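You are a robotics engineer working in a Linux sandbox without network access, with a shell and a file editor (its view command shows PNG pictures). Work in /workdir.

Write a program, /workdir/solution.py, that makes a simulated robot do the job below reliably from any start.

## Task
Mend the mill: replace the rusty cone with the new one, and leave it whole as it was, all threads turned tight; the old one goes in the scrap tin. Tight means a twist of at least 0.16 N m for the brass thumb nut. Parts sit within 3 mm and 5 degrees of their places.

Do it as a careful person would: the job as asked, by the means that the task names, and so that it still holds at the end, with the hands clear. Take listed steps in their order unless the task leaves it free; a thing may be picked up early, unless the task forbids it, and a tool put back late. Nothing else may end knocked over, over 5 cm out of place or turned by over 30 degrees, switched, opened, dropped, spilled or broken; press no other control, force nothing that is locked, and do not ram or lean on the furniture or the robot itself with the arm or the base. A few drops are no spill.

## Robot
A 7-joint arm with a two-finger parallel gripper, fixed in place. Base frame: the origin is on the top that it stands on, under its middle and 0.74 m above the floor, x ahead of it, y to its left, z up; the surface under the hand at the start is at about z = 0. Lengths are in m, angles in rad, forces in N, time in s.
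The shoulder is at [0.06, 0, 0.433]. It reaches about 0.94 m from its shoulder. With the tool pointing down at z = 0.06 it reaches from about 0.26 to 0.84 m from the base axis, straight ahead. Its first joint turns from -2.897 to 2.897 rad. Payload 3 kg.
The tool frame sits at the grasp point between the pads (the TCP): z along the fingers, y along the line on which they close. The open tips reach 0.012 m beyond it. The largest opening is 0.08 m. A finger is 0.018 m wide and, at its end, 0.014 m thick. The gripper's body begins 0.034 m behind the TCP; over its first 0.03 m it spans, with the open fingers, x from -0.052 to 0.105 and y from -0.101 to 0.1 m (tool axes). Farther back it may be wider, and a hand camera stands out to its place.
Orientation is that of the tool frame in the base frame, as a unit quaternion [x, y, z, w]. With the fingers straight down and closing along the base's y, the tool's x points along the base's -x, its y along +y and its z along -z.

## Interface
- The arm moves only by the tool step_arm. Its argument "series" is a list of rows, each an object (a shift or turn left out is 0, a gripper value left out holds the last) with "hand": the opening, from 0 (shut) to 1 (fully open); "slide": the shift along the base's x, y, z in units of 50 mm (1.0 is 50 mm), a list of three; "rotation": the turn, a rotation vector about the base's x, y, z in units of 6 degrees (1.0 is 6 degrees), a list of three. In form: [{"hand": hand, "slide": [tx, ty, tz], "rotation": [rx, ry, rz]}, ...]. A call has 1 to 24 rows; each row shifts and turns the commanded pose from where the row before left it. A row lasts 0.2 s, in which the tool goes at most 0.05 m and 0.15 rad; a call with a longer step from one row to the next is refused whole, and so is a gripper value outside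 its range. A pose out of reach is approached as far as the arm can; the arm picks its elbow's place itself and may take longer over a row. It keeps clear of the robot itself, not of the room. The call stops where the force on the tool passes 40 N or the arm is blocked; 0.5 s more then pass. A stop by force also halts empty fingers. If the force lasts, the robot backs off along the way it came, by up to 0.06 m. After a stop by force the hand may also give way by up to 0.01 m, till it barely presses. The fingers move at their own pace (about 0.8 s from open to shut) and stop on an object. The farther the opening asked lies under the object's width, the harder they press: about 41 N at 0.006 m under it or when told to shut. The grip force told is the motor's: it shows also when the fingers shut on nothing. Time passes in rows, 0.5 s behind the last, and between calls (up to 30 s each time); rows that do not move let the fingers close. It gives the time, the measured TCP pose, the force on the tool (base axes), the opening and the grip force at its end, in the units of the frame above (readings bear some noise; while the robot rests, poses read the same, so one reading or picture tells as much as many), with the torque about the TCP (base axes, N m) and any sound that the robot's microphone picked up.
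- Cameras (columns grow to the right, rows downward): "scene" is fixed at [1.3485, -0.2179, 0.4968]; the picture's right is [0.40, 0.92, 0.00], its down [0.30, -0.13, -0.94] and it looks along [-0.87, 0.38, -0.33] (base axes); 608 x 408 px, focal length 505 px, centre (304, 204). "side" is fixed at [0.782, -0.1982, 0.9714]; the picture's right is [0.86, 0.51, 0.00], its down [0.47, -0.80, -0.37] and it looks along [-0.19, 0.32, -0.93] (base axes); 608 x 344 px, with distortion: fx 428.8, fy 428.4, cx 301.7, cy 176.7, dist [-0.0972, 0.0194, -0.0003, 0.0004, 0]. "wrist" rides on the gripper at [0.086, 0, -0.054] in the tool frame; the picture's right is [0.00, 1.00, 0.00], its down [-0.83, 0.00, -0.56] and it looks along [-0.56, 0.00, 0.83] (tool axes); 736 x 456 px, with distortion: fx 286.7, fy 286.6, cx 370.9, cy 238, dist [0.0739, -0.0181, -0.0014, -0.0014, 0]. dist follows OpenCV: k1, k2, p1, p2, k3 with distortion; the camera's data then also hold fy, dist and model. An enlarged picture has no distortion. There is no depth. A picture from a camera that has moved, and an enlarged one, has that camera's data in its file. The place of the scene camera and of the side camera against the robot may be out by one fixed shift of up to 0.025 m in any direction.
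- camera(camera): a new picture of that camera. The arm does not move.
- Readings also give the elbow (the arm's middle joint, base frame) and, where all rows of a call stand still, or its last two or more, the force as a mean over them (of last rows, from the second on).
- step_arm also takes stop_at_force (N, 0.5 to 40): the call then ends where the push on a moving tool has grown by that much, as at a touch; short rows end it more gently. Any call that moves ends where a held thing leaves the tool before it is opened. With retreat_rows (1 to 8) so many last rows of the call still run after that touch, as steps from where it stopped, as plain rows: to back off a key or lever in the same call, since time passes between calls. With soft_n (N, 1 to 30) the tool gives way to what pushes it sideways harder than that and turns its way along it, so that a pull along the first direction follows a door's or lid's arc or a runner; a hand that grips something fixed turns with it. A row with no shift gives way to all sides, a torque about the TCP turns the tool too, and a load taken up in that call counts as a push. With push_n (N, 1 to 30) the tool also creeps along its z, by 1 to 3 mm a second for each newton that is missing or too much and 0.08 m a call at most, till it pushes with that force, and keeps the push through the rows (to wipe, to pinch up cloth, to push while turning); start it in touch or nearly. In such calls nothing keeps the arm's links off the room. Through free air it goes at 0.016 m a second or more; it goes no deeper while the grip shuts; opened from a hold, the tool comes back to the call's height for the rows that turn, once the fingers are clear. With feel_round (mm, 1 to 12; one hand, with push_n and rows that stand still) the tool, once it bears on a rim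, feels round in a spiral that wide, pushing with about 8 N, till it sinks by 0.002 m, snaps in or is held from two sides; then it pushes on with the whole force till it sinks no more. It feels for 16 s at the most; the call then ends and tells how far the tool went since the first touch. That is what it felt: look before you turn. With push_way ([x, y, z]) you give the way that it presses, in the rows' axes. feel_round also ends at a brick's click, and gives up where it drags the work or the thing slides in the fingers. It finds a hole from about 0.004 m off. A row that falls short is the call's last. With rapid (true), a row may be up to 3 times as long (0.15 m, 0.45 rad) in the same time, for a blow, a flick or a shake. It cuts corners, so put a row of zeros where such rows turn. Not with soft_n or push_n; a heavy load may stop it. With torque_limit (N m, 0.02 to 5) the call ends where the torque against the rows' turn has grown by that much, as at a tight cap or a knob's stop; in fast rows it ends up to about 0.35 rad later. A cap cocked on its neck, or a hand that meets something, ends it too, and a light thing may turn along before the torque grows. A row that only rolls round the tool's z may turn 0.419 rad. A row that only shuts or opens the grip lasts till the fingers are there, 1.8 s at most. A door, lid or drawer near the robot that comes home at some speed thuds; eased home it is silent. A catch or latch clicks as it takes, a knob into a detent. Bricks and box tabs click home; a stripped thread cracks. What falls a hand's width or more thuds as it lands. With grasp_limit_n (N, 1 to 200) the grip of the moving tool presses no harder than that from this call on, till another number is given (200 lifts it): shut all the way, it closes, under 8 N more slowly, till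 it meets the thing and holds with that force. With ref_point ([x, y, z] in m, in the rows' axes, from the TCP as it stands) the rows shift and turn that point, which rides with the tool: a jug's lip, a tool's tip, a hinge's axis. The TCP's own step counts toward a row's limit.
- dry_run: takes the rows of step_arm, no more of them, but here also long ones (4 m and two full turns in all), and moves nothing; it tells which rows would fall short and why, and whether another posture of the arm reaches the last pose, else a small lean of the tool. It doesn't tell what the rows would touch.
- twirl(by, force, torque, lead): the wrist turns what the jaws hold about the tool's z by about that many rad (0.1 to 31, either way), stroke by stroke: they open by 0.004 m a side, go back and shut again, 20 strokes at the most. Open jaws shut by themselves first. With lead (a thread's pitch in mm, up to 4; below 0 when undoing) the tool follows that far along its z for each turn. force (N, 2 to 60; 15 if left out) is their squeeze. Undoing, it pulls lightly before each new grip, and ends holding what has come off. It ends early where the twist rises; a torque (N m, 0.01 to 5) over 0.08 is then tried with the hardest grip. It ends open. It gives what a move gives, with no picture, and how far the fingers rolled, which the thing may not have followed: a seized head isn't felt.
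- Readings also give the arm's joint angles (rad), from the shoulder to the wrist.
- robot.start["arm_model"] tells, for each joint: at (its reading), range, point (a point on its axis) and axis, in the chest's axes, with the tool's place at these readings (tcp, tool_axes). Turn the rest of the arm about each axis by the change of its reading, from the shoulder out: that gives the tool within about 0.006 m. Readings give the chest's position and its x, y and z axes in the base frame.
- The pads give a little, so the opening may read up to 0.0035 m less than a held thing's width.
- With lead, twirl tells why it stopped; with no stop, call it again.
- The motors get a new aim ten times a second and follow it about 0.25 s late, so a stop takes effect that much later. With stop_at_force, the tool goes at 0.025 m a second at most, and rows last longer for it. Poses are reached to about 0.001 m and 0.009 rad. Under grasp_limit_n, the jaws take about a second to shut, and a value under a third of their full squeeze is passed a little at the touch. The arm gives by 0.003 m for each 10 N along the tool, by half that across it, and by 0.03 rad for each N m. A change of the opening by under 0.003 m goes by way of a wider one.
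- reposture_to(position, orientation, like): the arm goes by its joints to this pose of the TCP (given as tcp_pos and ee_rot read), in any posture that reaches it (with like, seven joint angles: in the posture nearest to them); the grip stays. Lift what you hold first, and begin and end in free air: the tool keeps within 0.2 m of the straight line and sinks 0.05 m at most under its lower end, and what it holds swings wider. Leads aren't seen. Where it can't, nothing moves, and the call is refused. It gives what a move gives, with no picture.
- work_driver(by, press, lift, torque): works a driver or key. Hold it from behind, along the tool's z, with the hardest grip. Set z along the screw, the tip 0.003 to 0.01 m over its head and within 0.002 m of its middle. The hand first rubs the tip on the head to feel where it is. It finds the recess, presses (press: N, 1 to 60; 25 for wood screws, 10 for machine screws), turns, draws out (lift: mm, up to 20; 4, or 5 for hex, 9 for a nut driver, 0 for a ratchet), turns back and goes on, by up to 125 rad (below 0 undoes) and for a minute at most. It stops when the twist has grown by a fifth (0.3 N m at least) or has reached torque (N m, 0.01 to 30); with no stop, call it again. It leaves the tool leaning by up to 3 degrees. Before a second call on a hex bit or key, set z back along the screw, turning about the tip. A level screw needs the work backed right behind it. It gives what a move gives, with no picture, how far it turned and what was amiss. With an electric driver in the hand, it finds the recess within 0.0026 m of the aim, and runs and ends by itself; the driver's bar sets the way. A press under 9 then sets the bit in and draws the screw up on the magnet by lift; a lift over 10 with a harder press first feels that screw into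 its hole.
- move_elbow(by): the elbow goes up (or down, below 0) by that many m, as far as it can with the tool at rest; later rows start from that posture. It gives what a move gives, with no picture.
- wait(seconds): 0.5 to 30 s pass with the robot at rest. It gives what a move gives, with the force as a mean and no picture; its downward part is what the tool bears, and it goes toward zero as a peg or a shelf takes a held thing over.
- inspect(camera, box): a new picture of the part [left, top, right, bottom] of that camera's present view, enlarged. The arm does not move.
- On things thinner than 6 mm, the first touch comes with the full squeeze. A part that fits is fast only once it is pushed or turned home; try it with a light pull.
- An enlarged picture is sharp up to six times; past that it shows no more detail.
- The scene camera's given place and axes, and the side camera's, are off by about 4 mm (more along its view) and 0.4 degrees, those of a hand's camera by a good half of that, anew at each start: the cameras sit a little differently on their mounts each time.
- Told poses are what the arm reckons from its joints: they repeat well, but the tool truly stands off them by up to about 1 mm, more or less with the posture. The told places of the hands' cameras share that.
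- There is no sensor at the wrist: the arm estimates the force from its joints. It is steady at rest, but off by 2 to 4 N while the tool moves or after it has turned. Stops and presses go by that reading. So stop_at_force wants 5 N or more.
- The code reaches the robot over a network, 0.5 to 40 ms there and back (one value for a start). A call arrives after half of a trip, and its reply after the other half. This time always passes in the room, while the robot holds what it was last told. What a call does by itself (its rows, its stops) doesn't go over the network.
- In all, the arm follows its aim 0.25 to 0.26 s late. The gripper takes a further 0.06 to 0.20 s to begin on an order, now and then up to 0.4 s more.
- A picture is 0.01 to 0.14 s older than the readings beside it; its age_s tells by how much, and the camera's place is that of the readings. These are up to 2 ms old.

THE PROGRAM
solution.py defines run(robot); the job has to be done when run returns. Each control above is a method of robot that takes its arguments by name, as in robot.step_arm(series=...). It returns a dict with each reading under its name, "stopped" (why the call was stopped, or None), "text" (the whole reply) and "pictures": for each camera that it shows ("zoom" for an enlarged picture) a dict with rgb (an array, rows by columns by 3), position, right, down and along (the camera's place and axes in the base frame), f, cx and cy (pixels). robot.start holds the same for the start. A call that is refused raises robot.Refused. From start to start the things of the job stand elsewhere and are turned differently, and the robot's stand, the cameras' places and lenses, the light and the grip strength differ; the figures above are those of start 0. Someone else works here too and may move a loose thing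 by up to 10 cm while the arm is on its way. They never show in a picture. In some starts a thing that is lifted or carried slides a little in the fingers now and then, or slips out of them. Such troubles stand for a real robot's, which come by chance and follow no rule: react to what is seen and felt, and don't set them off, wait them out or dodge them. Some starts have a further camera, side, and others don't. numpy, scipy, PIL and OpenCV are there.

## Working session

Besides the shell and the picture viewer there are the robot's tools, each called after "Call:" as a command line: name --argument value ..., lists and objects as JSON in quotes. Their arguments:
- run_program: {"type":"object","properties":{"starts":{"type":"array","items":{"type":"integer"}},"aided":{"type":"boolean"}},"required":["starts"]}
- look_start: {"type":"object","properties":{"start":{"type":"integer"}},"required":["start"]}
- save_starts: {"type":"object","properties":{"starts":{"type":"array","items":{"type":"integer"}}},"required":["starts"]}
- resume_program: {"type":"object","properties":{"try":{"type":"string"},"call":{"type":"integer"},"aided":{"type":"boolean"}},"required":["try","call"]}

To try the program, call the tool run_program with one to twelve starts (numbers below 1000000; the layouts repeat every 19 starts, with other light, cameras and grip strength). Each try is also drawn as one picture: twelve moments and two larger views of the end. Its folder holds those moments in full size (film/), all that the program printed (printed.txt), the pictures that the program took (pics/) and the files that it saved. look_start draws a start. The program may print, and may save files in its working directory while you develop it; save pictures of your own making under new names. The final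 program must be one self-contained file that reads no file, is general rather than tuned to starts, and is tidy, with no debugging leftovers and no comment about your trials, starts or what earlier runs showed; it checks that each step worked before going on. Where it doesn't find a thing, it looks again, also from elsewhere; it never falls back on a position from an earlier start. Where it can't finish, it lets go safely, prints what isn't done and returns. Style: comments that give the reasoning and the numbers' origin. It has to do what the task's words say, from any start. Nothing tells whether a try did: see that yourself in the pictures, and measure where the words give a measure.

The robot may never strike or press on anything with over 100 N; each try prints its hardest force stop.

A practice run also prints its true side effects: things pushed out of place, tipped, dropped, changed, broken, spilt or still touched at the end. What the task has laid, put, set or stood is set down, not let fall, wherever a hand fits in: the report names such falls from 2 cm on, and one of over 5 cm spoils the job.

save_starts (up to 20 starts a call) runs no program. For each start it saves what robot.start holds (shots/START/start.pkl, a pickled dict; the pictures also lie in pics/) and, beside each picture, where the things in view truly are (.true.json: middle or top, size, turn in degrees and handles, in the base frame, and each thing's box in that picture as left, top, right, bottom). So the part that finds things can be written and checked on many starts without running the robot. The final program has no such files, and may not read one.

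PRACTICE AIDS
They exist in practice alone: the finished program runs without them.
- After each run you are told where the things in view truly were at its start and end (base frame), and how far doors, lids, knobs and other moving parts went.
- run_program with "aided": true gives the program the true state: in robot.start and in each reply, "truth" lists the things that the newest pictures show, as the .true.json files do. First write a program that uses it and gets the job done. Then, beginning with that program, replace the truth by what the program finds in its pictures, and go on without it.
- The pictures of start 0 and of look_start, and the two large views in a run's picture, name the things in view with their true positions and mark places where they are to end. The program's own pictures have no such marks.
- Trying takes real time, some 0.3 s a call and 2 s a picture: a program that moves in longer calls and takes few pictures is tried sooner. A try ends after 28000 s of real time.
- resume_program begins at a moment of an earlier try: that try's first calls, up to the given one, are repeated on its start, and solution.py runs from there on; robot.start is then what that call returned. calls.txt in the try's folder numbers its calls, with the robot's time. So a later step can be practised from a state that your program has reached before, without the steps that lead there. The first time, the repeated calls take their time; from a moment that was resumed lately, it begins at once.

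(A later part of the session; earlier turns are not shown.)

```bash
cd /workdir && cat src/f_eyes.py src/g_table.py
```

```text
# ---------------------------------------------------------------------------------------------
# The wrist camera
# ---------------------------------------------------------------------------------------------

FOUND = 0.55        # share of a part's edges that must show for it to count as seen

# A finger's tip and its upper part, each between two layers (z in the tool frame, inner y, outer y from the pad).
FINGER = ((0.012, 0.0, 0.014), (-0.009, 0.0, 0.015)), ((-0.009, 0.002, 0.016), (-0.04, 0.006, 0.03))


def level(foot, yaw):
    """Pose of a level part, shifted by x[0], x[1] and turned by x[2] if that is given."""
    return lambda x: (foot + [x[0], x[1], 0], turn(UP * (yaw + sum(x[2:]))))


class Eyes:
    """Pictures of the wrist camera, corrected for the way it truly sits on its mount."""

    def __init__(self, robot, arm):
        self.robot, self.arm = robot, arm
        self.error = np.zeros(6)        # shift and turn of the camera, in its own axes
        # One whole picture tells the lens and its told place on the hand, by which enlargements are aimed.
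        self.lens = Picture(robot.camera(camera="wrist")["pictures"]["wrist"])
        self.offset = self.lens.axes.T @ (self.lens.position - arm.p)
        self.mount = arm.R.T @ self.lens.axes

    def develop(self, data):
        """The picture with its camera's place corrected, and without the fingers."""
        arm, picture = self.arm, Picture(data)
        # The camera's told place and the TCP's disagree by up to 1 mm. What counts is where things are to the TCP.
        picture.told = arm.p + picture.axes @ self.offset, picture.axes
        picture.correct(self.error)
        for side in (-1, 1):
            for layers in FINGER:
                corners = [(x, side * (arm.gap / 2 + y), z) for z, *span in layers for y in span for x in (-0.01, 0.01)]
                picture.blank(arm.p + np.array(corners) @ arm.R.T)
        return picture

    def look(self):
        return self.develop(self.robot.camera(camera="wrist")["pictures"]["wrist"])

    def zoom(self, points, margin, finest=4500):
        """An enlarged picture of the points and `margin` metres round them."""
        lens = self.lens
        lens.axes = self.arm.R @ self.mount
        lens.position = self.arm.p + lens.axes @ self.offset
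        pixel = np.clip(lens.pixel(points), 0, lens.size)
        scale = lens.focal[0] / np.linalg.norm(np.mean(points, 0) - lens.position)
        # Up to five times and `finest` px/m: more only stretches the edges that the fits look for.
        part = np.max((np.ptp(pixel, axis=0) + 2 * margin * scale) / lens.size)
        half = lens.size / 2 * np.clip(part, max(0.2, scale / finest), 1)
        middle = np.clip((pixel.min(0) + pixel.max(0)) / 2, half, lens.size - half)
        box = [int(round(side)) for side in np.r_[middle - half, middle + half]]
        return self.develop(self.robot.inspect(camera="wrist", box=box)["pictures"]["zoom"])

    def calibrate(self, views, nut, lid):
        """Find the camera's error and the mill's axis from views of the nut and the lid; None if they don't fit.

        As the hand turns about the mill, a camera error turns with it and the mill does not.
        """
        found = []
        for picture in views:
            shift, share = fit(picture, LID_EDGES, lambda x: (lid + x, np.eye(3)), [0.008, 0.008, 0.0])
            nudge, nut_share = fit(picture, NUT_TOP, level(nut + shift, 0), [0.003, 0.003])
            for index, edges, foot, good in ((0, LID_EDGES, lid + shift, share > 0.45),
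                                             (1, NUT_TOP, nut + shift + at(nudge, 0), nut_share > 0.45)):
                if good:
                    shown, normal = edges.seen(picture, foot, np.eye(3))
                    pixel, real = trace(picture, foot + shown.points, normal, shown.cue, 3)
                    found.append((picture, index, shown.points[real], normal[real], pixel[real]))
        if min(sum(index == kind for _, index, *_ in found) for kind in (0, 1)) < len(views) - 1:
            return None

        def misses(x):
            feet = lid + at(x[6:8], 0), nut + at(x[8:10], 0)
            return np.concatenate([np.sum((picture.correct(x[:6]).pixel(feet[index] + points) - pixel) * normal, 1)
                                   for picture, index, points, normal, pixel in found])

        # The mount is out by some 3 mm and 0.25 degrees, and the mill's place is left free.
        # An edge point is trusted to 2.5 px; those that are far off lose their weight round by round.
        spread, x, weights = np.array([0.003] * 3 + [deg(0.25)] * 3 + [0.05] * 4), np.zeros(10), 1.0
        for _ in range(4):
            x = least_squares(lambda y: np.r_[0.4 * weights * misses(y), y / spread], x, x_scale=1e-3).x
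            weights = 1 / np.sqrt(1 + misses(x) ** 2)
        if np.median(np.abs(misses(x))) > 2.0:      # px; the tool's 1 mm off its told pose leaves up to half of that
            return None
        self.error = x[:6]
        return nut[:2] + x[8:10]

    def check(self, part, span):
        """Enlarge a level part within `span` of where it is taken to be. If it is there, note its exact pose."""
        picture = self.zoom(part.foot + part.edges.points @ turn(UP * part.yaw).T, span + 0.008)
        x, share = fit(picture, part.edges, level(part.foot, part.yaw), [span, span] + [0.12] * bool(part.turns))
        self.share = share  # dev
        if share >= FOUND:
            part.foot, part.yaw = part.foot + at(x, 0), part.yaw + sum(x[2:])
        return share >= FOUND


def best_yaw(pictures, edges, foot, low=0.0, high=2 * np.pi):
    """The turn about its foot, from low to high, at which a part's edges fit the pictures best."""
    yaws, scores = np.arange(low, high, deg(1)), []
    for yaw in yaws:
        axes, score = turn(UP * yaw), 0.0
        for picture in pictures:
            shown, normal = edges.seen(picture, foot, axes)
            if len(normal):
                pixel = picture.pixel(foot + shown.points @ axes.T)[None]
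                score += np.sum(np.clip(contrast(picture.blurred(1.6), pixel, normal, shown.cue), -10, 40))
        scores.append(score)
    return yaws[ndimage.gaussian_filter1d(scores, 1.5, mode="wrap").argmax()]


# ---------------------------------------------------------------------------------------------
# The table: where it is bare, and where the hand has room
# ---------------------------------------------------------------------------------------------

TALL = 0.28         # what isn't table or a known part counts as being as tall as the leaflet
CLIPPED = 250       # from this grey level on, a colour may have been cut off at the picture's 255

# The hand as balls (x, y, z, radius) in the tool frame: palm, box, camera with its bracket, wrist.
HAND = np.array([(0, y, z, 0.022) for y in np.linspace(-0.08, 0.08, 7) for z in (-0.055, -0.09)]
                + [(-0.04, 0, -0.066, 0.022), (0.094, 0, -0.071, 0.022), (0.06, 0, -0.1, 0.02),
                   (0, 0, -0.15, 0.06), (0, 0, -0.22, 0.07)])


def hand_balls(tcps, yaw, lean, opening):
    """Middles and radii of the balls that make up the hand and its fingers, for each place of the TCP."""
    fingers = [(0, side * (opening / 2 + y), z, 0.011)
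               for side in (-1, 1) for y, z in ((0.005, 0.002), (0.016, -0.022))]
    balls = np.vstack([HAND, fingers])
    return np.asarray(tcps)[..., None, :] + balls[:, :3] @ hand_axes(yaw, lean).T, balls[:, 3]


def headroom(height, lean):
    """How far the hand's body keeps off the table, beyond 4 mm, with the TCP at that height."""
    return np.min(height + HAND[:, :3] @ hand_axes(0, lean)[2] - HAND[:, 3]) - 0.004


def tint(rgb, near):
    """Red against green and green against blue, less what is usual for the cells `near` that aren't clipped.

    The terms in green undo the camera's paling of bright things.
    """
    log, green = np.log(rgb + 8), rgb[..., 1] - 200
    steps = [log[..., i] - log[..., i + 1] + paling * green for i, paling in enumerate((0.001, 0.0017))]
    return [step - np.median(step[near & (rgb[..., i] < CLIPPED)]) for i, step in enumerate(steps)]


class Table:
    """Maps of the table round the mill, in cells of STEP out to REACH.

    bare: wood with nothing on it.  top: the table with what stands on it.  floor: beyond the table's edge.
    room: the distance from the end of the bare wood.  air: that from anything that may stand in the hand's way.
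    """
    STEP, REACH = 0.005, 0.55

    def __init__(self, mill, pictures):
        """Map the bare wood round the mill from pictures in which the mill itself is blanked."""
        self.mill, self.cells = mill, grid(mill, self.REACH, self.STEP)
        self.distance = np.linalg.norm(self.cells - mill, axis=-1)
        wood, red, seen = 0, 0, 0
        for picture in pictures:
            rgb = picture.sample(self.cells, 1.0)
            # Most of what lies round the mill is table. Paper and tin are colder than it, the floor is redder.
            redder, yellower = tint(rgb, self.distance < 0.22)
            # In bright light red is clipped and may be more than it reads; once green is too, any cell may be wood.
            glaring = rgb[..., 0] >= CLIPPED
            redder[glaring] = np.maximum(redder[glaring], 0)
            warmer = redder + yellower
            alike = (warmer > np.where(glaring, -0.05, -0.07)) & (warmer < 0.11) & (redder > -0.04) & (redder < 0.055)
            wood, red = wood + alike, red + ((warmer > -0.07) & (redder > 0.055))
            seen = seen + (alike | (rgb[..., 1] < CLIPPED))
        most = np.maximum(0.6 * seen, 1)
        # The mill's plate reaches out to 0.11 m. Close the specks of grain and glare, then keep only the wood that
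        # hangs together with it: the leaflet's print has scraps of the same colour.
        self.bare = self.closed((wood >= most) | (self.distance < 0.112), 0.005) & (self.distance < self.REACH - 0.01)
        labels = ndimage.label(self.shrunk(self.bare, 0.02))[0]
        self.bare &= self.grown(labels == labels[len(labels) // 2, len(labels) // 2], 0.025)
        self.floor = self.grown(self.shrunk(self.closed(red >= most, 0.025) & (self.distance < 0.5), 0.08), 0.08)
        self.top = self.grown(self.closed(self.bare, 0.11), 0.015)      # closes over the tin, which is 0.17 m across
        self.update([])

    def grown(self, mask, by):
        return ndimage.distance_transform_edt(~mask) * self.STEP <= by + 1e-9

    def shrunk(self, mask, by):
        return ~self.grown(~mask, by)

    def closed(self, mask, by):
        return self.shrunk(self.grown(mask, by), by)

    def signed(self, mask):
        """The distance of each cell from the mask's border; below 0 outside."""
        return (ndimage.distance_transform_edt(mask) - ndimage.distance_transform_edt(~mask)) * self.STEP

    def update(self, parts):
        """These parts are known by name from now on, so they are taken out of the map."""
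        for solid in [solid for part in parts for solid in part.placed()]:
            self.bare |= (solid.beside(self.cells) < 0.022) & self.top
        self.room = self.signed(self.bare)
        self.air = self.signed(self.closed(self.bare | self.floor, 0.025))      # knots and shadows are flat

    def block(self, place):
        """Something unknown is in the way here."""
        self.bare &= np.linalg.norm(self.cells - at(place, 0), axis=-1) > 0.04
        self.update([])

    def lookup(self, field, points):
        index = np.round((np.asarray(points)[..., :2] - self.cells[0, 0, :2]) / self.STEP).astype(int)
        index = np.clip(index, 0, len(field) - 1)
        return field[index[..., 0], index[..., 1]]

    def clearance(self, centres, radius, solids, slope=0.0):
        """Least distance of a set of balls from the solids and from all that isn't table.

        With a `slope`, the latter leans back so much per metre of height, from a foot that the map's blur widens.
        """
        beside = self.lookup(self.air, centres) + slope * (centres[..., 2] + 0.025)
        gaps = np.hypot(np.maximum(beside, 0), np.maximum(centres[..., 2] - TALL, 0))
        gaps = np.where(gaps > 0, gaps, beside)
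        for solid in solids:
            beside, above = solid.beside(centres), centres[..., 2] - solid.top
            outside = np.hypot(np.maximum(beside, 0), np.maximum(above, 0))
            gaps = np.minimum(gaps, outside + np.minimum(np.maximum(beside, above), 0))
        return (gaps - radius).min(-1)

    def peril(self, feet, solids, shoulder):
        """The share of the straight rolls from each of these places that end on the floor or out of the arm's reach.

        A hopper on its side rolls round a circle 0.2 m across and a bounce adds to that, so rolls are up to 0.3 m long.
        """
        # The arm can take things from 0.24 to 0.82 m off its shoulder's axis. The map rounds off the floor's ends.
        lost = np.abs(np.linalg.norm((self.cells - shoulder)[..., :2], axis=-1) - 0.53) > 0.29
        lost |= self.grown(self.floor, 0.15) & ~self.top
        walls = np.any([(self.air < 0) & ~lost] + [solid.beside(self.cells) < 0.02 for solid in solids], 0)
        rolls = feet[:, None] + np.linspace(0, ring(np.zeros(3), 0.3), 16)[:, None]
        stopped = np.maximum.accumulate(self.lookup(walls, rolls))
        return np.maximum.accumulate(self.lookup(lost, rolls) & ~stopped).mean((0, 2))

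    def standing_room(self, part, feet, yaw, solids):
        """Least distance of the part, standing at each of these places, from the wood's end and the solids."""
        gaps = []
        for own in part.solids:
            centres = feet + own.x * heading(yaw)
            gaps.append(self.lookup(self.room, centres) - own.radius)
            gaps += [solid.beside(centres) - own.radius for solid in solids]
        return np.min(gaps, 0)
```

```bash
cd /workdir && sed -n 1,420p src/h_job.py
```

```text
# ---------------------------------------------------------------------------------------------
# The job
# ---------------------------------------------------------------------------------------------

ROLLS = np.array([1.3, -0.8, -2.9])     # ends and middle of the last joint's range, kept 0.7 rad off its stops
STROKE = ROLLS[0] - ROLLS[2]            # how far one grip turns the nut
LEAD = PITCH * STROKE / (2 * np.pi)     # and how far that moves it along the spindle
TWIST = 0.3                             # N m: the 0.16 asked for, with room for the error of the arm's estimate
LOOKOUT = 0.42                          # from this height the camera sees the table for 0.5 m round
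BACK = 0.05                             # how far the fingers are drawn back from a part that they have stood up


class Job:
    def __init__(self, robot):
        self.robot, self.arm = robot, Arm(robot)
        self.eyes, self.kin = Eyes(robot, self.arm), self.arm.kin
        self.parts = make_parts()
        self.nut, self.crank, self.lid, self.hopper, self.rusty, self.new, self.tin, self.body = self.parts
        self.mill, self.mill_yaw = None, 0.0        # the foot of the spindle's axis, and the way the crank points
        self.views, self.table = [], None           # the pictures that fix that axis, and the map round it
        self.hold = None                            # how the part that was last taken sits in the hand
        self.tight = None                           # the height of the tight nut's foot, as felt before undoing it
        self.kept = []                              # room on the table that is kept free, as solids

    # ----- Getting about -----

    def wound(self, yaw, place):
        """The same direction, with the whole turns that bring the last joint nearest to its middle."""
        middle = self.kin.bearing(place) - ROLLS[1]
        return middle + wrap(yaw - middle)

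    def in_mill(self, part):
        return part.foot is not None and np.linalg.norm((part.foot - self.mill)[:2]) < 0.008

    def others(self, but):
        return [part for part in self.parts if part is not but and part.foot is not None]

    def solids(self, but, mill=True):
        """The solids that the hand has to miss; without the mill's own if the hand works on it."""
        hollow = but.foot is not None and self.in_tin(but.foot)
        return [solid for part in self.others(but) if mill or not self.in_mill(part)
                for solid in part.placed(TIN_WALLS if hollow and part is self.tin else None)]

    def judge(self, hold, foot, yaw, solids):
        """The room of hand and forearm with the part at `foot`, and the joints' margin; both 0 if that can't be done.

        The room is a cautious one, below 0 over the leaflet's foot. The limit is its face, which leans back by 27
        degrees: a slope of 0.4 stays clear of that.
        """
        tcp = hold.tcp(foot, yaw)
        postures = [self.kin.posture(at(tcp, z), yaw, hold.lean) for z in (tcp[2], TALL)]
        if any(q is None for q in postures) or headroom(tcp[2], hold.lean) < 0:
            return 0.0, 0.0
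        hand, forearm = hand_balls(tcp, yaw, hold.lean, hold.opening), self.kin.forearm(postures[0])
        room, limit = (min(self.table.clearance(*balls, solids, slope) for balls in (hand, forearm))
                       for slope in (0.0, 0.4))
        if limit < 0 or np.any(forearm[0][:, 2] < forearm[1] + 0.01):
            return 0.0, 0.0
        return room, min(map(self.kin.margin, postures))

    def travel(self, place, yaw, lean=0.0):
        """Straight up, then across to above `place`, as low as lets the hand and its load clear everything."""
        arm, hangs = self.arm, self.hold.hangs if self.arm.holding else 0.0
        legs = [(*arm.aim[:2], arm.yaw, arm.lean), (*place[:2], yaw, lean)]
        if abs(lean - arm.lean) > 0.01 and abs(yaw - arm.yaw) > 0.5:        # only the upright hand can turn all round
            legs[1:1] = [(*self.within_reach(at(leg, 0))[:2], leg[2], 0.0) for leg in legs if abs(leg[3]) > 0.01]
        way = np.vstack([np.linspace(start, end, 12) for start, end in zip(legs, legs[1:])])
        # The finger tips clear the crank's knob (0.197 m) by 0.035 m, and a load clears the spindle by 8 mm.
        height = max(0.245, SPINDLE_TOP + 0.008 + hangs)
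        if np.abs(way[:, 3]).max() > deg(47):       # the wrist then hangs lower than the fingers
            height = TALL + 0.1
        elif (self.table.lookup(self.table.air, way).min() < 0.09
              or min(self.table.clearance(*hand_balls(at(pose, height), *pose[2:], 0.05), []) for pose in way) < 0.02):
            height = TALL + max(0.02, hangs)
        if arm.aim[2] < height - 0.002:
            arm.move(at(arm.aim, height), speed=0.08)
        for leg in legs[1:]:
            arm.move(at(leg, height), *leg[2:])
            arm.raise_elbow()

    def within_reach(self, place):
        """The nearest place at which the hand can turn all round: 0.4 to 0.66 m from the shoulder's axis.

        It also stays within 0.34 m of the mill: the camera sweeps 0.13 m more, and the wall may be only 0.5 m off.
        """
        off = at(place - self.mill, 0)
        place = place - off * (1 - 0.34 / max(np.linalg.norm(off), 0.34))
        distance = np.clip(np.linalg.norm((place - self.kin.shoulder)[:2]), 0.4, 0.66)
        return at(self.kin.shoulder + distance * heading(self.kin.bearing(place)), place[2])

    def stand_over(self, place):
        """Take the hand as nearly over that place as it can turn all round; a long way leads round the robot."""
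        start, goal = self.kin.bearing(self.arm.aim), self.kin.bearing(place)
        for way in np.linspace(start, goal, int(abs(goal - start) / 1.2) + 2)[1:-1]:
            self.travel(self.kin.shoulder + 0.5 * heading(way), way)
        self.travel(self.within_reach(place), goal)
        return self.arm.aim

    def attempt(self, action):
        """Gives what the action gives; False, with the hand back up, if the empty hand is blocked on its way."""
        try:
            return action()
        except Blocked:
            if self.arm.holding:
                raise
            self.arm.line(at(self.arm.aim, TALL + 0.05), speed=0.05)
            return False

    def orbit(self, place):
        """Three enlarged pictures of that place, taken at a slant of 40 degrees from three sides."""
        arm, pictures, height = self.arm, [], TALL + 0.02
        arm.move(at(arm.aim, max(arm.aim[2], height)))
        back = min(0.67 * (height - place[2]), 0.55 * np.linalg.norm((place - self.kin.shoulder)[:2]))
        for way in self.kin.bearing(place) - ROLLS[1] + np.array([1.8, 0, -1.8]):
            view = self.within_reach(at(place, height) - back * heading(way))
            yaw = self.wound(np.arctan2(*(place - view)[1::-1]), view)
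            arm.move(view, np.clip(yaw, *self.kin.bearing(view) - ROLLS[::2] + [-0.3, 0.3]), 0.0)
            arm.raise_elbow()
            pictures.append(self.eyes.zoom(ring(place + UP * 0.02, 0.07), 0.01, finest=1700))
        return pictures

    def all_round(self, place, take):
        """Three pictures from that place, which between them see all sides."""
        arm, pictures = self.arm, []
        arm.move(place, lean=0.0)
        yaws = self.kin.bearing(place) - ROLLS
        for yaw in sorted(yaws, reverse=bool(arm.yaw > yaws[1])):
            arm.roll(yaw - arm.yaw, pace=0.25)
            pictures.append(take())
        if place[2] > TALL:
            arm.raise_elbow()
        return pictures

    # ----- Finding things -----

    def find_mill(self):
        """Its blue lid marks it. Look round from where the hand is, then from over other parts of the table."""
        arm = self.arm
        for place in [arm.aim] + [at(self.kin.shoulder + 0.5 * heading(way), LOOKOUT) for way in (0, 0.7, -0.7)]:
            pictures, centre = self.all_round(place, self.eyes.look), at(place, self.lid.seat)
            for foot, _ in sightings(pictures, LID_EDGES[::3], upright(0), centre, reach=0.55, step=0.004, cap=30):
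                self.mill = at(foot, 0)
                arm.move(at(foot, arm.aim[2]), self.wound(arm.yaw, foot))
                if self.calibrate(TALL + 0.01):
                    return
                arm.move(at(foot, LOOKOUT))
        raise Trouble("the mill was not found")

    def calibrate(self, height):
        """Look at the mill from all sides at this height; this fixes its axis and the camera's error."""
        outline = ring(self.mill + UP * self.lid.seat, 0.046), ring(self.mill + UP * 0.19, 0.015)
        views = self.views + self.all_round(at(self.mill, height), lambda: self.eyes.zoom(np.vstack(outline), 0.012))
        axis = self.eyes.calibrate(views, self.mill + UP * self.nut.seat, self.mill + UP * self.lid.seat)
        if axis is None:
            return False
        self.views = views
        self.mill = self.body.foot = at(axis, 0)
        self.mill_yaw = best_yaw(self.views[:3], CRANK_ARM, self.mill + UP * self.crank.seat)
        for part in self.parts[:5]:
            part.foot, part.yaw = self.mill + UP * part.seat, self.mill_yaw
        return True

    def blanked(self, pictures, but=None):
        """The pictures without the things whose places are known. The tin stays, as things may lie in it."""
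        for picture in pictures:
            for hull in [hull for part in self.others(but) if part is not self.tin for hull in part.hulls()]:
                picture.blank(hull)
        return pictures

    def standing(self, part, pictures, centre, reach):
        """Likely poses (foot, axes) of the tin or of a standing cone on the table, best first."""
        # The tin is large and pale against the wood; a cone's bore is small, and black in bright steel.
        edges, step, cap = (TIN_OUTLINE, 0.006, 20) if part is self.tin else (CONE_BORE[::2], 0.002, 120)
        found = sightings(pictures, edges, upright(part.turns), centre, reach, step, cap, count=30)
        return [pose for pose in found if self.table.lookup(self.table.top, pose[0])][:2]

    def survey(self):
        """Find and measure the mill, map the table, and find the tin and the new cone on it."""
        self.find_mill()
        pictures = self.all_round(at(self.mill, LOOKOUT), self.eyes.look)
        self.body.yaw = best_yaw(pictures, BODY_EDGES, self.mill, high=np.pi / 2)
        self.table = Table(self.mill, self.blanked(pictures))
        for part in (self.tin, self.new):
            for foot, axes in self.standing(part, pictures, self.mill, 0.48)[:1]:
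                part.foot, part.yaw = foot, yaw_of(axes)
            self.find(part, lambda: self.glance(part), self.mill)
        self.table.update([self.tin, self.new])
        self.travel(self.mill, self.kin.bearing(self.mill) - ROLLS[1])
        self.arm.fingers(0.05)
        # Near views, with the tips just over the knob, fix the axis to under 1 mm.
        if not any(self.calibrate(height) for height in (0.215, 0.225, 0.235)):
            raise Trouble("the mill could not be measured")

    def close_look(self, part, place, pictures, reach=0.03):
        """The pose of the part at that place, in a list, from the pictures and three more; empty if it isn't there."""
        slanted = self.attempt(lambda: self.orbit(place)) or []
        if place[2] < 0.05:     # it isn't on the mill
            self.blanked(slanted, part)
        found = locate(pictures + slanted, part.shape, place, reach, sink=0.0035)
        log('   close look', part.name, place, [round(pose[0], 2) for pose in found[:3]])
        # A part shows some 0.7 of its outline, the mirroring cone 0.5 or more; other things mostly match less.
        return [(foot, axes) for share, foot, axes in found[:1] if share > (0.48 if part is self.new else 0.53)]

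    def on_mill(self, part, pictures):
        """Poses of a part that has fallen back onto the mill. On the spindle it is in reach of the usual grip."""
        foot = self.mill + UP * (NUT_REST if part is self.nut else part.seat)
        if part is self.hopper:
            yield from self.close_look(part, foot, pictures)
        if not (part is self.new and self.in_mill(self.rusty)):
            yield foot, turn(UP * (best_yaw(pictures, CRANK_ARM, foot) if part is self.crank else part.yaw))
        if part.shape is CONE_SHAPE and not self.in_mill(self.hopper):
            yield from self.close_look(part, at(foot, BOX_TOP), pictures, 0.06)

    def whereabouts(self, part, place):
        """Poses at which a part lost near `place` may be. When they are used up, it looks again from farther off."""
        # Circles of 0.15 m round a lattice of 0.2 m leave no gaps. The arm reaches the table from 0.26 to 0.84 m.
        steps = [i * heading(0) + j * heading(np.pi / 3) for i, j in product(range(-2, 3), repeat=2)]
        centres, seen = at(place, 0) + 0.2 * np.array(sorted(steps, key=np.linalg.norm)), []
        nearest = np.linalg.norm(centres - self.mill, axis=1).argmin()
        for index, centre in enumerate(centres):
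            distance = np.linalg.norm((centre - self.kin.shoulder)[:2])
            on_table = self.table.lookup(self.table.signed(self.table.top), centre) > -0.05
            if not (on_table and 0.2 < distance < 0.9 and np.linalg.norm(centre - self.mill) < 0.5):
                continue
            pictures = self.all_round(at(self.stand_over(centre), 0.33), lambda: self.eyes.zoom(ring(centre, 0.15), 0))
            if part is self.tin:
                yield from self.standing(part, self.blanked(pictures, part), centre, 0.15)
                continue
            if index == nearest:
                yield from self.on_mill(part, pictures)
            for share, foot, axes in locate(self.blanked(pictures, part), part.shape, centre, 0.15, sink=0.012)[:3]:
                middle = foot + axes @ part.shape.middle
                if share > 0.47 and all(np.linalg.norm(middle - other) > 0.025 for other in seen):
                    seen.append(middle)
                    for pose in self.close_look(part, at(middle, TIN_FLOOR * self.in_tin(middle)), pictures):
                        yield pose
                        seen.pop()      # it is there, but the hand failed: look at it anew from the next place

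    def find(self, part, confirm, place=None):
        """Try `confirm` with the part where it was last seen, then wherever it may be, till that gives True.

        A part that has fallen over is first stood up, and one that no grip can get at is first pushed into the clear.
        The rusty cone is left alone if it has fallen into the tin.
        """
        last_yaw = part.yaw
        for tries in range(10):
            if part.foot is not None:
                if self.attempt(confirm):
                    return
                place = part.foot
            say("looking for the", part.name)
            for foot, axes in self.whereabouts(part, place):
                stands = axes[2, 2] > np.cos(deg(5))
                if stands and not part.turns:       # a round part's turn doesn't show: keep the one last known
                    axes = axes @ turn(UP * (last_yaw - yaw_of(axes)))
                part.foot, part.yaw = foot, yaw_of(axes)
                log('   pose', part.name, foot, 'tilt %.0f' % np.degrees(np.arccos(axes[2, 2]))); tr(self.arm, part.name)
                if part is self.rusty and self.in_tin(foot + axes @ part.shape.middle):
                    return
                if stands and self.attempt(confirm):
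                    return
                if part is self.tin or stands and self.in_mill(part):
                    continue
                if self.rescue(part, foot, axes) or self.attempt(lambda: self.shove(part, foot, axes)):
                    # Look at it anew; but what still can't be taken after six tries may be something else.
                    if part.foot is not None or tries < 6:
                        place = self.arm.aim
                        break
            else:
                break
        part.foot = None
        raise Trouble("the %s was not found in a pose in which it can be taken" % part.name)

    def glance(self, part):
        """Look at a thing from above; True if it is where it is taken to be."""
        self.stand_over(part.foot)
        return self.eyes.check(part, 0.015)

    # ----- Picking up and setting down -----

    def roomiest(self, hold, foot, options, solids):
        """Of these (yaw, cost) for the hand with the part at `foot`, the best for room and for the joints; or None.

        25 mm of room and 0.6 rad of margin are enough, and count alike; a unit of cost weighs as 2 mm.
        """
        ranked = []
        for yaw, cost in options:
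            yaw = self.wound(yaw, foot)
            room, ease = self.judge(hold, foot, yaw, solids)
            if ease:
                ranked.append((min(room, 0.025) + 0.04 * min(ease, 0.6) - 0.002 * cost, yaw))
        log('   best yaw', hold.part.name, ranked and np.round(max(ranked), 3))
        return max(ranked)[1] if ranked else None

    def way_to_grip(self, hold, foot, yaw, solids):
        """The hand's yaw for taking a part in that pose: the usual one if it has room, else the roomiest; or None."""
        if hold.part.turns:
            options = [(yaw + turned, turned / 2) for turned in (0, np.pi)]
        else:
            cost = 8 if hold.part.twist else 3      # taken again as it was before, it can go back turned as it was
            options = [(yaw - hold.part.twist + turned, turned and cost) for turned in np.arange(24) * deg(15)]
        return self.roomiest(hold, foot, options, solids)

    def pick(self, part, lean):
        """Take the part from where it is taken to be. False if it isn't there, or if the hand has no room."""
        arm, hold, mounted = self.arm, Hold(part, lean), self.in_mill(part)
        solids = self.solids(part, not mounted)
        yaw = self.way_to_grip(hold, part.foot, part.yaw, solids)
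        if yaw is None:
            return False
        self.travel(hold.tcp(part.foot, yaw), yaw, lean)
        arm.fingers(hold.opening)
        # Loose things get moved, so look on the way down: from 0.1 m, then with the tips just clear of it.
        for above, span in () if mounted else ((0.1, 0.012), (0.035, 0.004)):
            arm.move(hold.tcp(part.foot, yaw) + UP * above, yaw, speed=0.1)
            seen = part.yaw
            if not self.eyes.check(part, span):
                return False
            yaw += part.yaw - seen
            if not self.judge(hold, part.foot, yaw, solids)[1]:
                return False
        hold.twist = part.twist = wrap(part.yaw - yaw)
        if not self.grasp(hold, hold.tcp(part.foot, yaw), yaw):
            return False
        if mounted and part is self.nut and not self.nut_is_free():     # on the spindle it may have caught the thread
            self.unscrew(NUT_REST)
        return True

    def grasp(self, hold, tcp, yaw, aside=0.0):
        """Come down round the part, or by way of `aside`, and shut the fingers.

        False if they land on something, or read more than the pads' give of 3 mm off the part's width.
        """
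        arm = self.arm
        arm.move(tcp + aside + UP * 0.035, yaw, speed=0.1)
        arm.settle(arm.aim, 0.001)
        if arm.touch(tcp[2], force=8, speed=0.015):
            st(arm, 'touched')
            if arm.p[2] > tcp[2] + 0.006:       # half of the grip's depth
                return False
            tcp = at(tcp, arm.p[2] + 0.002)
        if np.any(aside):
            arm.line(tcp, speed=0.02)
        arm.settle(tcp)
        if abs(arm.fingers(0) - hold.width) > min(0.003, hold.width / 2):
            st(arm, 'width')
            arm.fingers(hold.opening)
            return False
        self.take(hold)
        return True

    def take(self, hold):
        self.hold, hold.part.foot = hold, None
        self.arm.take(hold.part)

    def rescues(self, part, foot, axes):
        """Ways (yaw, hold when taken, hold when set down) to stand up a part in any pose; the best first.

        The fingers close along the level line about which it has tipped, so leaning the hand back stands it up.
        """
        way, count, plans = np.arctan2(axes[1, 2], axes[0, 2]), 2, []
        if abs(axes[2, 2]) > np.cos(deg(7)):        # upright or upside down: any level line will do
            way, count = yaw_of(axes), 4 if part.turns else 12
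        leans, solids = deg(np.arange(-70, 81, 2.5)), self.solids(part)
        ground = BOX_TOP if foot[2] + (part.shape.points @ axes[2]).min() > 0.07 else 0.0
        for yaw in self.wound(way + np.arange(count) * 2 * np.pi / count, foot):
            tilt, local = np.arctan2(axes[:, 2] @ heading(yaw), axes[2, 2]), turn(-UP * yaw) @ axes
            twist = yaw_of(turn([0, -tilt, 0]) @ local)     # the part's turn against the hand, once it stands
            grip = part.spare_grip(tilt, twist)
            point = turn([0, tilt, 0]) @ grip.point
            point[2] = max(point[2], ground + CORNER - foot[2])
            hull = part.shape.points @ local.T - point
            for lean in leans[np.abs(wrap(leans - tilt - grip.lean)) <= grip.slack]:
                body = HAND[:, :3] @ hand_axes(0, lean).T
                if np.any(np.linalg.norm(hull[:, None] - body, axis=-1) < HAND[:, 3]):      # it would land on the part
                    continue
                first = Hold(part, lean, grip._replace(point=point))
                room, ease = self.judge(first, foot, yaw, solids)
                for last in leans if ease else ():
                    swing, left = turn([0, last - lean, 0]), abs(wrap(tilt + last - lean))
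                    height, rights = max(-(hull @ swing[2]).min(), CORNER), left < part.shape.rights
                    # It has to fall upright; failing that it is turned onto its side, or only moved to a clear place.
                    rests = last == lean or abs(left - np.pi / 2) < deg(15) and abs(tilt) > deg(135)
                    if (rights or rests) and headroom(height, last) > 0:
                        then = Hold(part, last, grip._replace(point=at(swing @ point, height)), twist)
                        then.hangs, then.rights = np.linalg.norm(hull, axis=1).max(), rights
                        # The tilt that is left counts most; odd leans, little room and strained joints 0.3 each.
                        cost = left + (not rights) + 0.15 * (abs(lean - part.grip.lean) + abs(last - part.grip.lean))
                        plans.append((cost - 15 * min(room, 0.02) - 0.5 * min(ease, 0.6), yaw, first, then))
        return [plan[1:] for plan in sorted(plans, key=lambda plan: plan[0])]

    def rescue(self, part, foot, axes):
        """Take a part that leans, lies or is hemmed in, and stand it in a clear place. False if no grip has room."""
        arm, tried = self.arm, []
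        for yaw, first, then in self.rescues(part, foot, axes):
            # Finding a place is slow, so only eight ways are tried, and none much like another.
            if len(tried) == 8 or any(abs(then.lean - lean) < deg(8) and abs(yaw - way) < 0.1 for way, lean in tried):
                continue
            tried.append((yaw, then.lean))
            # What can't be stood up at once is given a quarter turn as well, for a better chance the next time.
            wish = yaw if then.rights else self.wound(yaw + np.pi / 2, foot)
            log('   askew', part.name, 'yaw, lean, last', np.degrees([yaw, first.lean, then.lean]), first.tcp(foot, yaw), then.grip)
            if self.parking_place(then, wish):
                break
        else:
            return False

        def take():
            tcp = first.tcp(foot, yaw)
            self.travel(tcp, yaw, first.lean)
            arm.fingers(first.opening + 0.006)
            arm.move(tcp + UP * 0.06, speed=0.1)
            overhangs = part is self.hopper and abs(axes[2, 2]) < 0.7       # the lying hopper's rim: enter by its mouth
            return self.grasp(then, tcp, yaw, overhangs * 0.01 * at(axes[:, 2], 0))

        part.foot = None
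        if not self.attempt(take):
            return True
```

```bash
cd /workdir && sed -n 420,820p src/h_job.py
```

```text
            return True
        outward = at(foot - self.mill, 0)
        if 0.06 < np.linalg.norm(outward) < 0.12:       # its edge may lie under the board that tops the box
            arm.move(arm.aim + 0.012 * (outward / np.linalg.norm(outward) + UP), speed=0.03)
        self.park(wish)
        arm.move(arm.aim - BACK * arm.R[:, 2], speed=0.03)      # out along the fingers: the part may lean on them
        return True

    def shoves(self, part, points):
        """Ways (TCPs along the stroke, yaw, lean) to push the part with these corners into the clear; best first."""
        table, solids, middle, ranked = self.table, self.solids(part), at(points.mean(0), 0), []
        for way, length in product(map(heading, self.body.yaw + np.arange(36) * deg(10)), (0.07, 0.035, 0.02)):
            before, *after = [table.clearance(points + step * way, 0, solids) for step in np.linspace(0, length, 4)]
            goal, across = middle + length * way, np.cross(UP, way)
            # It may slide along what it lies against, within the map's 4 mm, but has to end on open wood.
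            if min(after) > min(before, 0.005) - 0.004 and table.lookup(table.room, goal) > 0.03:
                merit = length + min(after[-1], 0.05) + 0.3 * min(np.linalg.norm(goal - self.mill), 0.2)
                merit -= 0.3 * np.linalg.norm(goal - self.within_reach(goal))
                # The fingers are 0.01 m thick to their middle, and come down 0.01 m behind it.
                steps = np.linspace(-0.02, length - 0.01, 3) + ((points - middle) @ way).min()
                # A push off its middle turns it more than it moves it, but that too gets it away from a wall.
                for side, share in [(across, 0.0), *product((across, -across), (0.4, 0.8))]:
                    start = middle + side * share * ((points - middle) @ side).max()
                    ranked.append((merit - 0.06 * share, start + np.outer(steps, way)))
        itself = [Solid(x, y, 0.0, z) for x, y, z in points[::3]]
        # The tips pass just over the table, or else over the mill's plate.
        heights = [height for height in CORNER + np.array([0.002, 0.012]) if height < points[:, 2].max() + 0.005]
        poses = product(heights, self.kin.bearing(middle) - np.linspace(*ROLLS[::2], 17), deg([0, 25, -25, 45, -45]))
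        poses = [pose for pose in poses if self.kin.posture(middle + UP * pose[0], *pose[1:]) is not None]
        poses.sort(key=lambda pose: (pose[0], abs(pose[2])))        # low and upright is best
        strokes = np.array([stroke for _, stroke in sorted(ranked, key=lambda plan: -plan[0])]).reshape(-1, 3, 3)
        rooms = [table.clearance(*hand_balls(strokes[:, 0] + UP * height, yaw, lean, 0.0), solids + itself, 0.4)
                 for height, yaw, lean in poses]
        for index, pose in np.argwhere(np.transpose(rooms) > 0.002)[:1500]:     # judging more would take minutes
            height, yaw, lean = poses[pose]
            hold = Hold(part, lean, Grip(UP * height, 0.0, 0.0))
            if all(self.judge(hold, place, yaw, solids)[1] for place in strokes[index][::-1]):
                yield strokes[index] + UP * height, yaw, lean

    def shove(self, part, foot, axes):
        """Push a part along the table with the shut fingers. False if there is no room for that."""
        arm, plans = self.arm, self.shoves(part, foot + part.shape.points @ axes.T) if foot[2] < 0.06 else []
        for stroke, yaw, lean in plans:
            log('   shove', part.name, stroke[0], stroke[-1], np.degrees([yaw, lean]))
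            part.foot = None
            self.travel(stroke[0], yaw, lean)
            arm.fingers(0, 15)
            arm.move(stroke[0] + UP * 0.06, speed=0.1)
            if not arm.touch(stroke[0][2], force=8, speed=0.015):
                arm.line(stroke[-1], speed=0.02, eased=False, stop_at_force=10)
            st(arm, 'shoved')
            return True
        return False

    def let_go(self, height):
        """Open the fingers round a part that stands at this height, and note where it does."""
        arm, part = self.arm, self.hold.part
        # The touch overshoots by 1 mm, which can put the tips on the ground; they would scrape on it as they open.
        arm.line(at(arm.aim, arm.p[2] + 0.001), speed=0.01)
        part.foot, part.yaw = at(self.hold.foot(arm.p, arm.yaw), height), arm.yaw + self.hold.twist
        arm.fingers(self.hold.opening)

    def set_down(self, foot, yaw, early=0.005):
        """Stand the held part there, with the hand at that yaw. False if it bears too high by more than `early`."""
        arm, hold = self.arm, self.hold
        tcp = hold.tcp(foot, yaw)
        self.travel(tcp, yaw, hold.lean)
        arm.move(tcp + UP * 0.05)
        # Fast down to where it would bear if it had slid as far as it can, then slowly.
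        if arm.touch(tcp[2] + hold.part.depth + 0.005, force=8, speed=0.02):
            if arm.p[2] > tcp[2] + hold.part.depth + early:
                return False
        elif not arm.touch(tcp[2] - 0.012):
            return False
        self.let_go(foot[2])
        return True

    def parking_place(self, hold, start):
        """A place on bare wood and a yaw of the hand, where the held part and the hand both have room; or None."""
        part, table, solids, ranked = hold.part, self.table, self.solids(hold.part) + self.kept, []
        if self.in_mill(self.rusty):        # it will stand in the tin by the time the part is picked up again
            solids.append(Solid(*self.tin.foot[:2], 0.015, TIN_FLOOR + self.rusty.height))
        feet = grid(self.mill, 0.34, 0.015).reshape(-1, 3)
        feet = feet[table.lookup(table.room, feet) > 0.02]
        feet = feet[table.lookup(table.air, np.linspace(feet, self.mill, 12)).min(0) > 0.04]
        # Merits are in metres of room for the hand. Near the mill is best, but a part that slips must not roll out
        # of reach (large round ones roll farthest), nor fall onto other things on its way: a cone topples at a nudge.
        merit = 0.1 * np.minimum(table.lookup(table.room, feet), 0.08) - 0.09 * np.linalg.norm(feet - self.mill, axis=1)
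        rolls = {self.hopper: 0.5, self.lid: 0.25, self.nut: 0.15, self.crank: 0.05}.get(part, 0.2)
        merit -= rolls * table.peril(feet, solids, self.kin.shoulder)
        for other in self.others(part):
            if not self.in_mill(other):
                passes = np.linalg.norm(np.linspace(feet, self.mill, 12) - at(other.foot, 0), axis=-1).min(0)
                merit += (0.07 if other in (self.new, self.tin) else 0.03) * np.minimum(passes, 0.18)
        for way in start + wrap(np.arange(12) * deg(30)):
            tcps = hold.tcp(feet, way)
            room = np.min([table.clearance(*hand_balls(places, way, hold.lean, hold.opening + 0.01), solids)
                           for places in (tcps, tcps - BACK * hand_axes(way, hold.lean)[:, 2])], 0)
            room = np.minimum(room, table.standing_room(part, feet, way + hold.twist, solids) - 0.005)
            # The joints are at ease with the wrist (0.2 m behind the TCP) 0.42 to 0.7 m from the shoulder's axis.
            wrists = tcps - 0.2 * hand_axes(way, hold.lean)[:, 2] - self.kin.shoulder
            strain = np.maximum(np.abs(np.linalg.norm(wrists[:, :2], axis=1) - 0.56) - 0.14, 0)
            yaws = self.wound(way, feet.T)
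            # The less the hand turns, the less the load is swung about.
            scores, room = merit - 0.2 * strain - 0.008 * np.abs(yaws - start), np.minimum(room, 0.025)
            fits = (room > 0.008) & (strain < 0.08) & (np.abs(self.kin.bearing(feet.T) - yaws - ROLLS[1]) < STROKE / 2)
            ranked += [(scores[i] + room[i], room[i], i, yaws[i]) for i in np.flatnonzero(fits)]
        # The forearm and the joints are slow to judge, and can only lower a score: so take the best first.
        best, place, usual = -np.inf, None, Hold(part, part.grip.lean)
        for score, room, i, yaw in sorted(ranked, reverse=True)[:600]:
            if score <= best:
                break
            left, ease = self.judge(hold, feet[i], yaw, solids)
            score -= max(room - left, 0) + 0.04 * max(0.4 - ease, 0)
            if score > best and left > 0.008 and ease > 0.2:
                again = self.way_to_grip(usual, feet[i], yaw + hold.twist, solids)      # it is picked up there again
                if again is not None and self.judge(usual, feet[i], again, solids)[0] > 0.008:
                    best, place = score, (feet[i], yaw)
        return place

    def park(self, wish=None):
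        """Stand the held part on the table, with the hand's yaw near to what it is or to the one wished for."""
        # If it bears too high at a second place as well, nothing is in the way, but it hangs askew in the fingers.
        for early in (0.005, 0.04, 0.04):
            place = self.parking_place(self.hold, self.arm.yaw if wish is None else wish)
            if not place:
                break
            if self.set_down(*place, early):
                return True
            self.table.block(place[0])
        raise Trouble("there is no room to set down the %s" % self.hold.part.name)

    def carry(self, part, deliver, lean=None):
        """Take a part and deliver it, again if it slips out on the way. Gives what `deliver` gives."""
        lost = None
        for _ in range(6):
            try:
                if not self.arm.holding:
                    self.find(part, lambda: self.pick(part, part.grip.lean if lean is None else lean), lost)
                return deliver() if self.arm.holding else True
            except Dropped as slip:
                say(slip)
                st(self.arm, 'DROP')
                part.yaw, lost = self.arm.yaw + self.hold.twist, self.hold.foot(self.arm.p, self.arm.yaw)
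                self.arm.fingers(self.hold.opening)
        raise Trouble("the %s keeps slipping out of the fingers" % part.name)

    # ----- The scrap tin -----

    def in_tin(self, point):
        """True if the point is inside the tin, 8 mm or more from its walls."""
        tin = self.tin
        return tin.foot is not None and np.all(np.abs((point - tin.foot) @ turn(UP * tin.yaw)) < (0.055, 0.045, 0.035))

    def tin_place(self, hold):
        """A place on the tin's floor, as near its middle as the arm's reach allows, and the hand's yaw; or None."""
        tin, ranked = self.tin, []
        inward = -heading(self.kin.bearing(tin.foot))
        for shift in (0.0, 0.024):      # the floor's shorter half is 0.052 m, the cone's radius 0.018 m
            foot = at(tin.foot + shift * inward, TIN_FLOOR)
            for yaw in self.kin.bearing(foot) - np.linspace(ROLLS[0], ROLLS[2], 15):
                room, ease = self.judge(hold, foot, yaw, self.solids(hold.part))
                if room > 0.005:
                    ranked.append((min(room, 0.03) + 0.04 * min(ease, 0.7) - 0.2 * shift, tuple(foot), yaw))
        return (np.array(max(ranked)[1]), max(ranked)[2]) if ranked else None

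    def into_tin(self):
        """Stand the held cone in the tin. False if the tin isn't where it was, or too far for this hold."""
        place = self.tin_place(self.hold)
        if place:
            self.travel(self.hold.tcp(*place), place[1], self.hold.lean)
            place = self.eyes.check(self.tin, 0.015) and self.tin_place(self.hold)
        return bool(place) and self.set_down(*place)

    def scrap(self):
        """Take the rusty cone out and stand it in the tin. Leaning the hand, fingers outward, reaches a far tin."""
        for _ in range(3):
            leans = [lean for lean in deg([0, -15, -30]) if self.tin_place(Hold(self.rusty, lean))]
            if not leans:
                raise Trouble("the hand has no room at the tin")
            if self.carry(self.rusty, self.into_tin, leans[0]):
                return
            self.carry(self.rusty, self.park)
            self.find(self.tin, lambda: self.glance(self.tin))
            self.table.update([self.tin])
        raise Trouble("the rusty cone could not be set down in the tin")

    # ----- Work on the mill -----

    def thread(self, seat):
        """Lower the held part down the spindle till its foot bears at that height, and let go. False if it sticks."""
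        arm, hold, part = self.arm, self.hold, self.hold.part
        # It goes back turned as it was; a round part may be turned otherwise if the hand then has much more room.
        turns = np.arange(part.turns or 24) * 2 * np.pi / (part.turns or 24)
        options = [(self.mill_yaw - hold.twist + turned, 8 * bool(turned and not part.turns)) for turned in turns]
        yaw = self.roomiest(hold, at(self.mill, seat), options, self.solids(part, mill=False))
        if yaw is None:
            return False
        above, height = hold.tcp(at(self.mill, SPINDLE_TOP + part.depth + 0.003), yaw), seat + hold.grip[2]
        self.travel(above, yaw, hold.lean)
        arm.move(above, speed=0.08)
        arm.settle(above)
        felt = np.inf
        for _ in range(4):
            if arm.p[2] < height + 0.005 or not arm.touch(height + 0.004, force=7, speed=0.008):
                arm.touch(height - 0.008)
            st(arm, 'lower'); log('   above seat %.4f' % (arm.p[2] - height))
            # A part that has slid down in the fingers is seated with the hand still high: it sinks no more.
            if arm.p[2] < height + 0.0015 or felt - 0.0015 < arm.p[2] < height + part.depth - 0.003:
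                self.let_go(seat)
                return True
            felt = arm.p[2]
            arm.feel_round(10)
            st(arm, 'feel'); log('   above seat %.4f' % (arm.p[2] - height))
        arm.line(at(above, arm.p[2] + 0.002), yaw, speed=0.02)
        return False

    def height_of(self, part):
        """The height of the foot of the topmost part, felt with a finger tip on each side of the spindle."""
        arm, top, middle = self.arm, part.seat + part.height, self.kin.bearing(self.mill) - ROLLS[1]
        arm.move(at(arm.aim, max(arm.aim[2], top + 0.03)), speed=0.05)
        arm.move(at(self.mill, top + 0.03), middle + wrap(self.mill_yaw - middle, np.pi / 2), 0.0)
        arm.fingers(0.022)      # the square's corners pass between the tips, and the 0.03 m knobs don't
        arm.touch(top + TIPS - 0.006)
        height = part.seat + arm.p[2] - TIPS - top
        st(arm, 'top'); log('   above seat %.4f' % (height - part.seat), part.name)
        arm.move(arm.aim + UP * 0.002, speed=0.02)
        return height

    def square_cone(self):
        """The cone turns freely. Pinch its square, which stands out of the lid, to face the crank's way."""
        arm = self.arm
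        yaw = arm.yaw + wrap(self.mill_yaw - arm.yaw, np.pi / 2)
        for askew in (0.0, 0.5, -0.5):      # pads that meet the corners don't turn it
            arm.roll(yaw + askew - arm.yaw)
            flats = abs(arm.fingers(0, 20) - 0.013) < 0.0012        # the square reads 13 mm over its flats
            st(arm, 'square'); tr(arm, 'new cone')
            if flats:
                arm.roll(yaw - arm.yaw, pace=0.2)
            arm.fingers(0.024)
            if flats:
                return True
        return False

    def mount(self):
        """Put the held part on its seat, and make sure that it is there."""
        part = self.hold.part
        if not self.thread(part.seat):
            return False
        # 5 degrees and 3 mm are allowed; the limits below leave room for the error of the measurement.
        if part is self.crank:
            self.arm.move(at(self.mill, 0.215), speed=0.05)
            picture = self.eyes.zoom(np.vstack(part.hulls()), 0.01, finest=1700)
            part.yaw = best_yaw([picture], CRANK_ARM, self.mill + UP * part.seat, *self.mill_yaw + deg([-30, 30]))
            log('   crank yaw', np.degrees(wrap(part.yaw - self.mill_yaw))); tr(self.arm, 'crank')
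            return abs(wrap(part.yaw - self.mill_yaw)) < deg(3.5) and abs(self.height_of(part) - part.seat) < 0.002
        # The lid lies right only on a seated hopper, and the square shows only on a seated cone.
        return part is not self.lid or (abs(self.height_of(part) - part.seat) < 0.002 and self.square_cone())

    def build(self):
        """Put the parts on the spindle. What doesn't seat comes off again, with the part that it sits on."""
        stack, level = [self.new, self.hopper, self.lid, self.crank], 0
        for _ in range(14):     # the four parts, and five setbacks
            if self.carry(stack[level], self.mount):
                level += 1
                if level == len(stack):
                    return
                continue
            say("the", stack[level].name, "did not seat")
            self.carry(stack[level], self.park)
            if level > 1:
                level -= 1
                self.carry(stack[level], self.park)
        raise Trouble("the %s does not seat" % stack[level].name)

    def nut_is_free(self):
        """Try the gripped nut with a light pull: 3 mm of the arm's give are 10 N."""
        arm, start, height = self.arm, self.arm.aim, self.arm.p[2]
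        arm.line(at(start, height + 0.003), speed=0.01)
        st(arm, 'pull')
        if arm.p[2] > height + 0.002:
            return True
        arm.line(start, speed=0.02)
        return False

    def grip_nut(self, foot, roll, squeeze):
        """Take a new grip on the nut, whose foot is at that height, with the last joint at `roll`."""
        arm = self.arm
        arm.fingers(0.038)      # 4 mm clear of it on each side
        arm.roll(self.kin.bearing(self.mill) - roll - arm.yaw)
        arm.move(at(self.mill, foot + self.nut.grip.point[2]), speed=0.03)
        arm.settle(arm.aim, 0.001)
        if abs(arm.fingers(0, squeeze) - self.nut.grip.width) > 0.003:
            raise Trouble("the fingers did not find the nut")

    def unscrew(self, foot):
        """Turn off the nut, whose foot is at that height, stroke by stroke, and end holding it."""
        arm, nut = self.arm, self.nut
        for stroke in range(14):        # its six turns are nine strokes; only the first needs the hardest grip
            self.grip_nut(foot, ROLLS[0], 30 if stroke else HARDEST)
            arm.roll(STROKE, LEAD)
            foot = min(foot + LEAD, NUT_REST)
            if foot > NUT_REST - 0.001 and self.nut_is_free():
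                arm.fingers(0)
                self.take(Hold(nut, 0.0))
                return
        raise Trouble("the nut did not come off")

    def screw_on(self):
        """Set the nut on the spindle and run it down with a grip of 15 N, which slips at some 0.2 N m."""
        arm, nut = self.arm, self.nut
        for _ in range(3):
            if self.carry(nut, lambda: self.thread(NUT_REST)):
                break
            self.carry(nut, self.park)
        else:
            raise Trouble("the nut does not go on the spindle")
        foot = NUT_REST
        for _ in range(3):
            while foot > self.tight - LEAD / 2:
                self.grip_nut(max(foot, self.tight), ROLLS[2], 15)
                arm.roll(-STROKE, -LEAD, pace=0.3)
                foot -= LEAD
            arm.fingers(0.038)
            foot = self.height_of(nut)
            if foot < self.tight + PITCH / 2:
                return
        raise Trouble("the nut does not run down the thread")

    def tighten(self):
        """Turn slowly with a hard grip till the twist has risen to TWIST at once, twice in a row.

        The twist is only estimated, and a drift of that estimate can end one stroke but hardly two so early.
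        """
        arm, proofs = self.arm, 0
        for _ in range(8):
            # The arm's estimate of the twist drifts least at this end of the last joint's range.
            self.grip_nut(self.tight, ROLLS[2], HARDEST)
            yaw = arm.yaw
            arm.roll(-1.2, pace=0.05, torque_limit=TWIST)
            st(arm, 'tighten'); tr(arm, 'nut', 'crank'); log('   rolled', yaw - arm.yaw, arm.reply['wrist_torque'])
            proofs = proofs + 1 if "torque" in (arm.reply["stopped"] or "") and yaw - arm.yaw < 0.4 else 0
            if proofs >= 2:
                arm.fingers(0.045)
                if abs(self.height_of(self.nut) - self.tight) < PITCH / 2:
                    return
        raise Trouble("the nut did not come tight")

    # ----- The steps -----

    def take_apart(self):
        """Feel how high the tight nut sits, undo it, and stand it and the three parts under it on the table."""
        # The hopper comes off last but needs the most sheltered place, so that is kept free, with 26 mm round it.
        place = self.parking_place(Hold(self.hopper, self.hopper.grip.lean), self.mill_yaw)
        self.kept = [Solid(*place[0][:2], 0.07, self.hopper.height)] if place else []
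        self.tight = self.height_of(self.nut)
        self.unscrew(self.tight)
        for part in (self.nut, self.crank, self.lid):
            self.carry(part, self.park)
        self.kept = []
        self.carry(self.hopper, self.park)

    def steps(self):
        return [("finding the mill, the tin and the new cone", self.survey),
                ("taking off the nut, the crank, the lid and the hopper", self.take_apart),
                ("putting the rusty cone in the tin", self.scrap),
                ("fitting the new cone, the hopper, the lid and the crank", self.build),
                ("screwing the nut on", self.screw_on),
                ("tightening the nut", self.tighten)]

    def stand_clear(self):
        """Set down what is held, failing that right where the hand is, and take the open hand up and away."""
        arm = self.arm
        with suppress(Trouble, self.robot.Refused):
            if arm.holding:
                self.park()
        with suppress(Trouble, self.robot.Refused):
            if arm.holding:
                arm.touch(0.0, speed=0.01)
        with suppress(Trouble, self.robot.Refused):
            arm.fingers(arm.gap + 0.012)
            arm.move(at(arm.aim, max(arm.aim[2], 0.35)), speed=0.08)


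def run(robot):
    job = Job(robot)
    steps = job.steps()
    try:
        while steps:
            steps[0][1]()
            steps.pop(0)
        say("The mill is mended, its nut is tight, and the rusty cone is in the tin.")
    except Exception as trouble:        # whatever it is, the hand must not be left holding a part in the air
        say("Stopped: %s. Not done: %s." % (trouble, "; ".join(words for words, _ in steps)))
    job.stand_clear()
```

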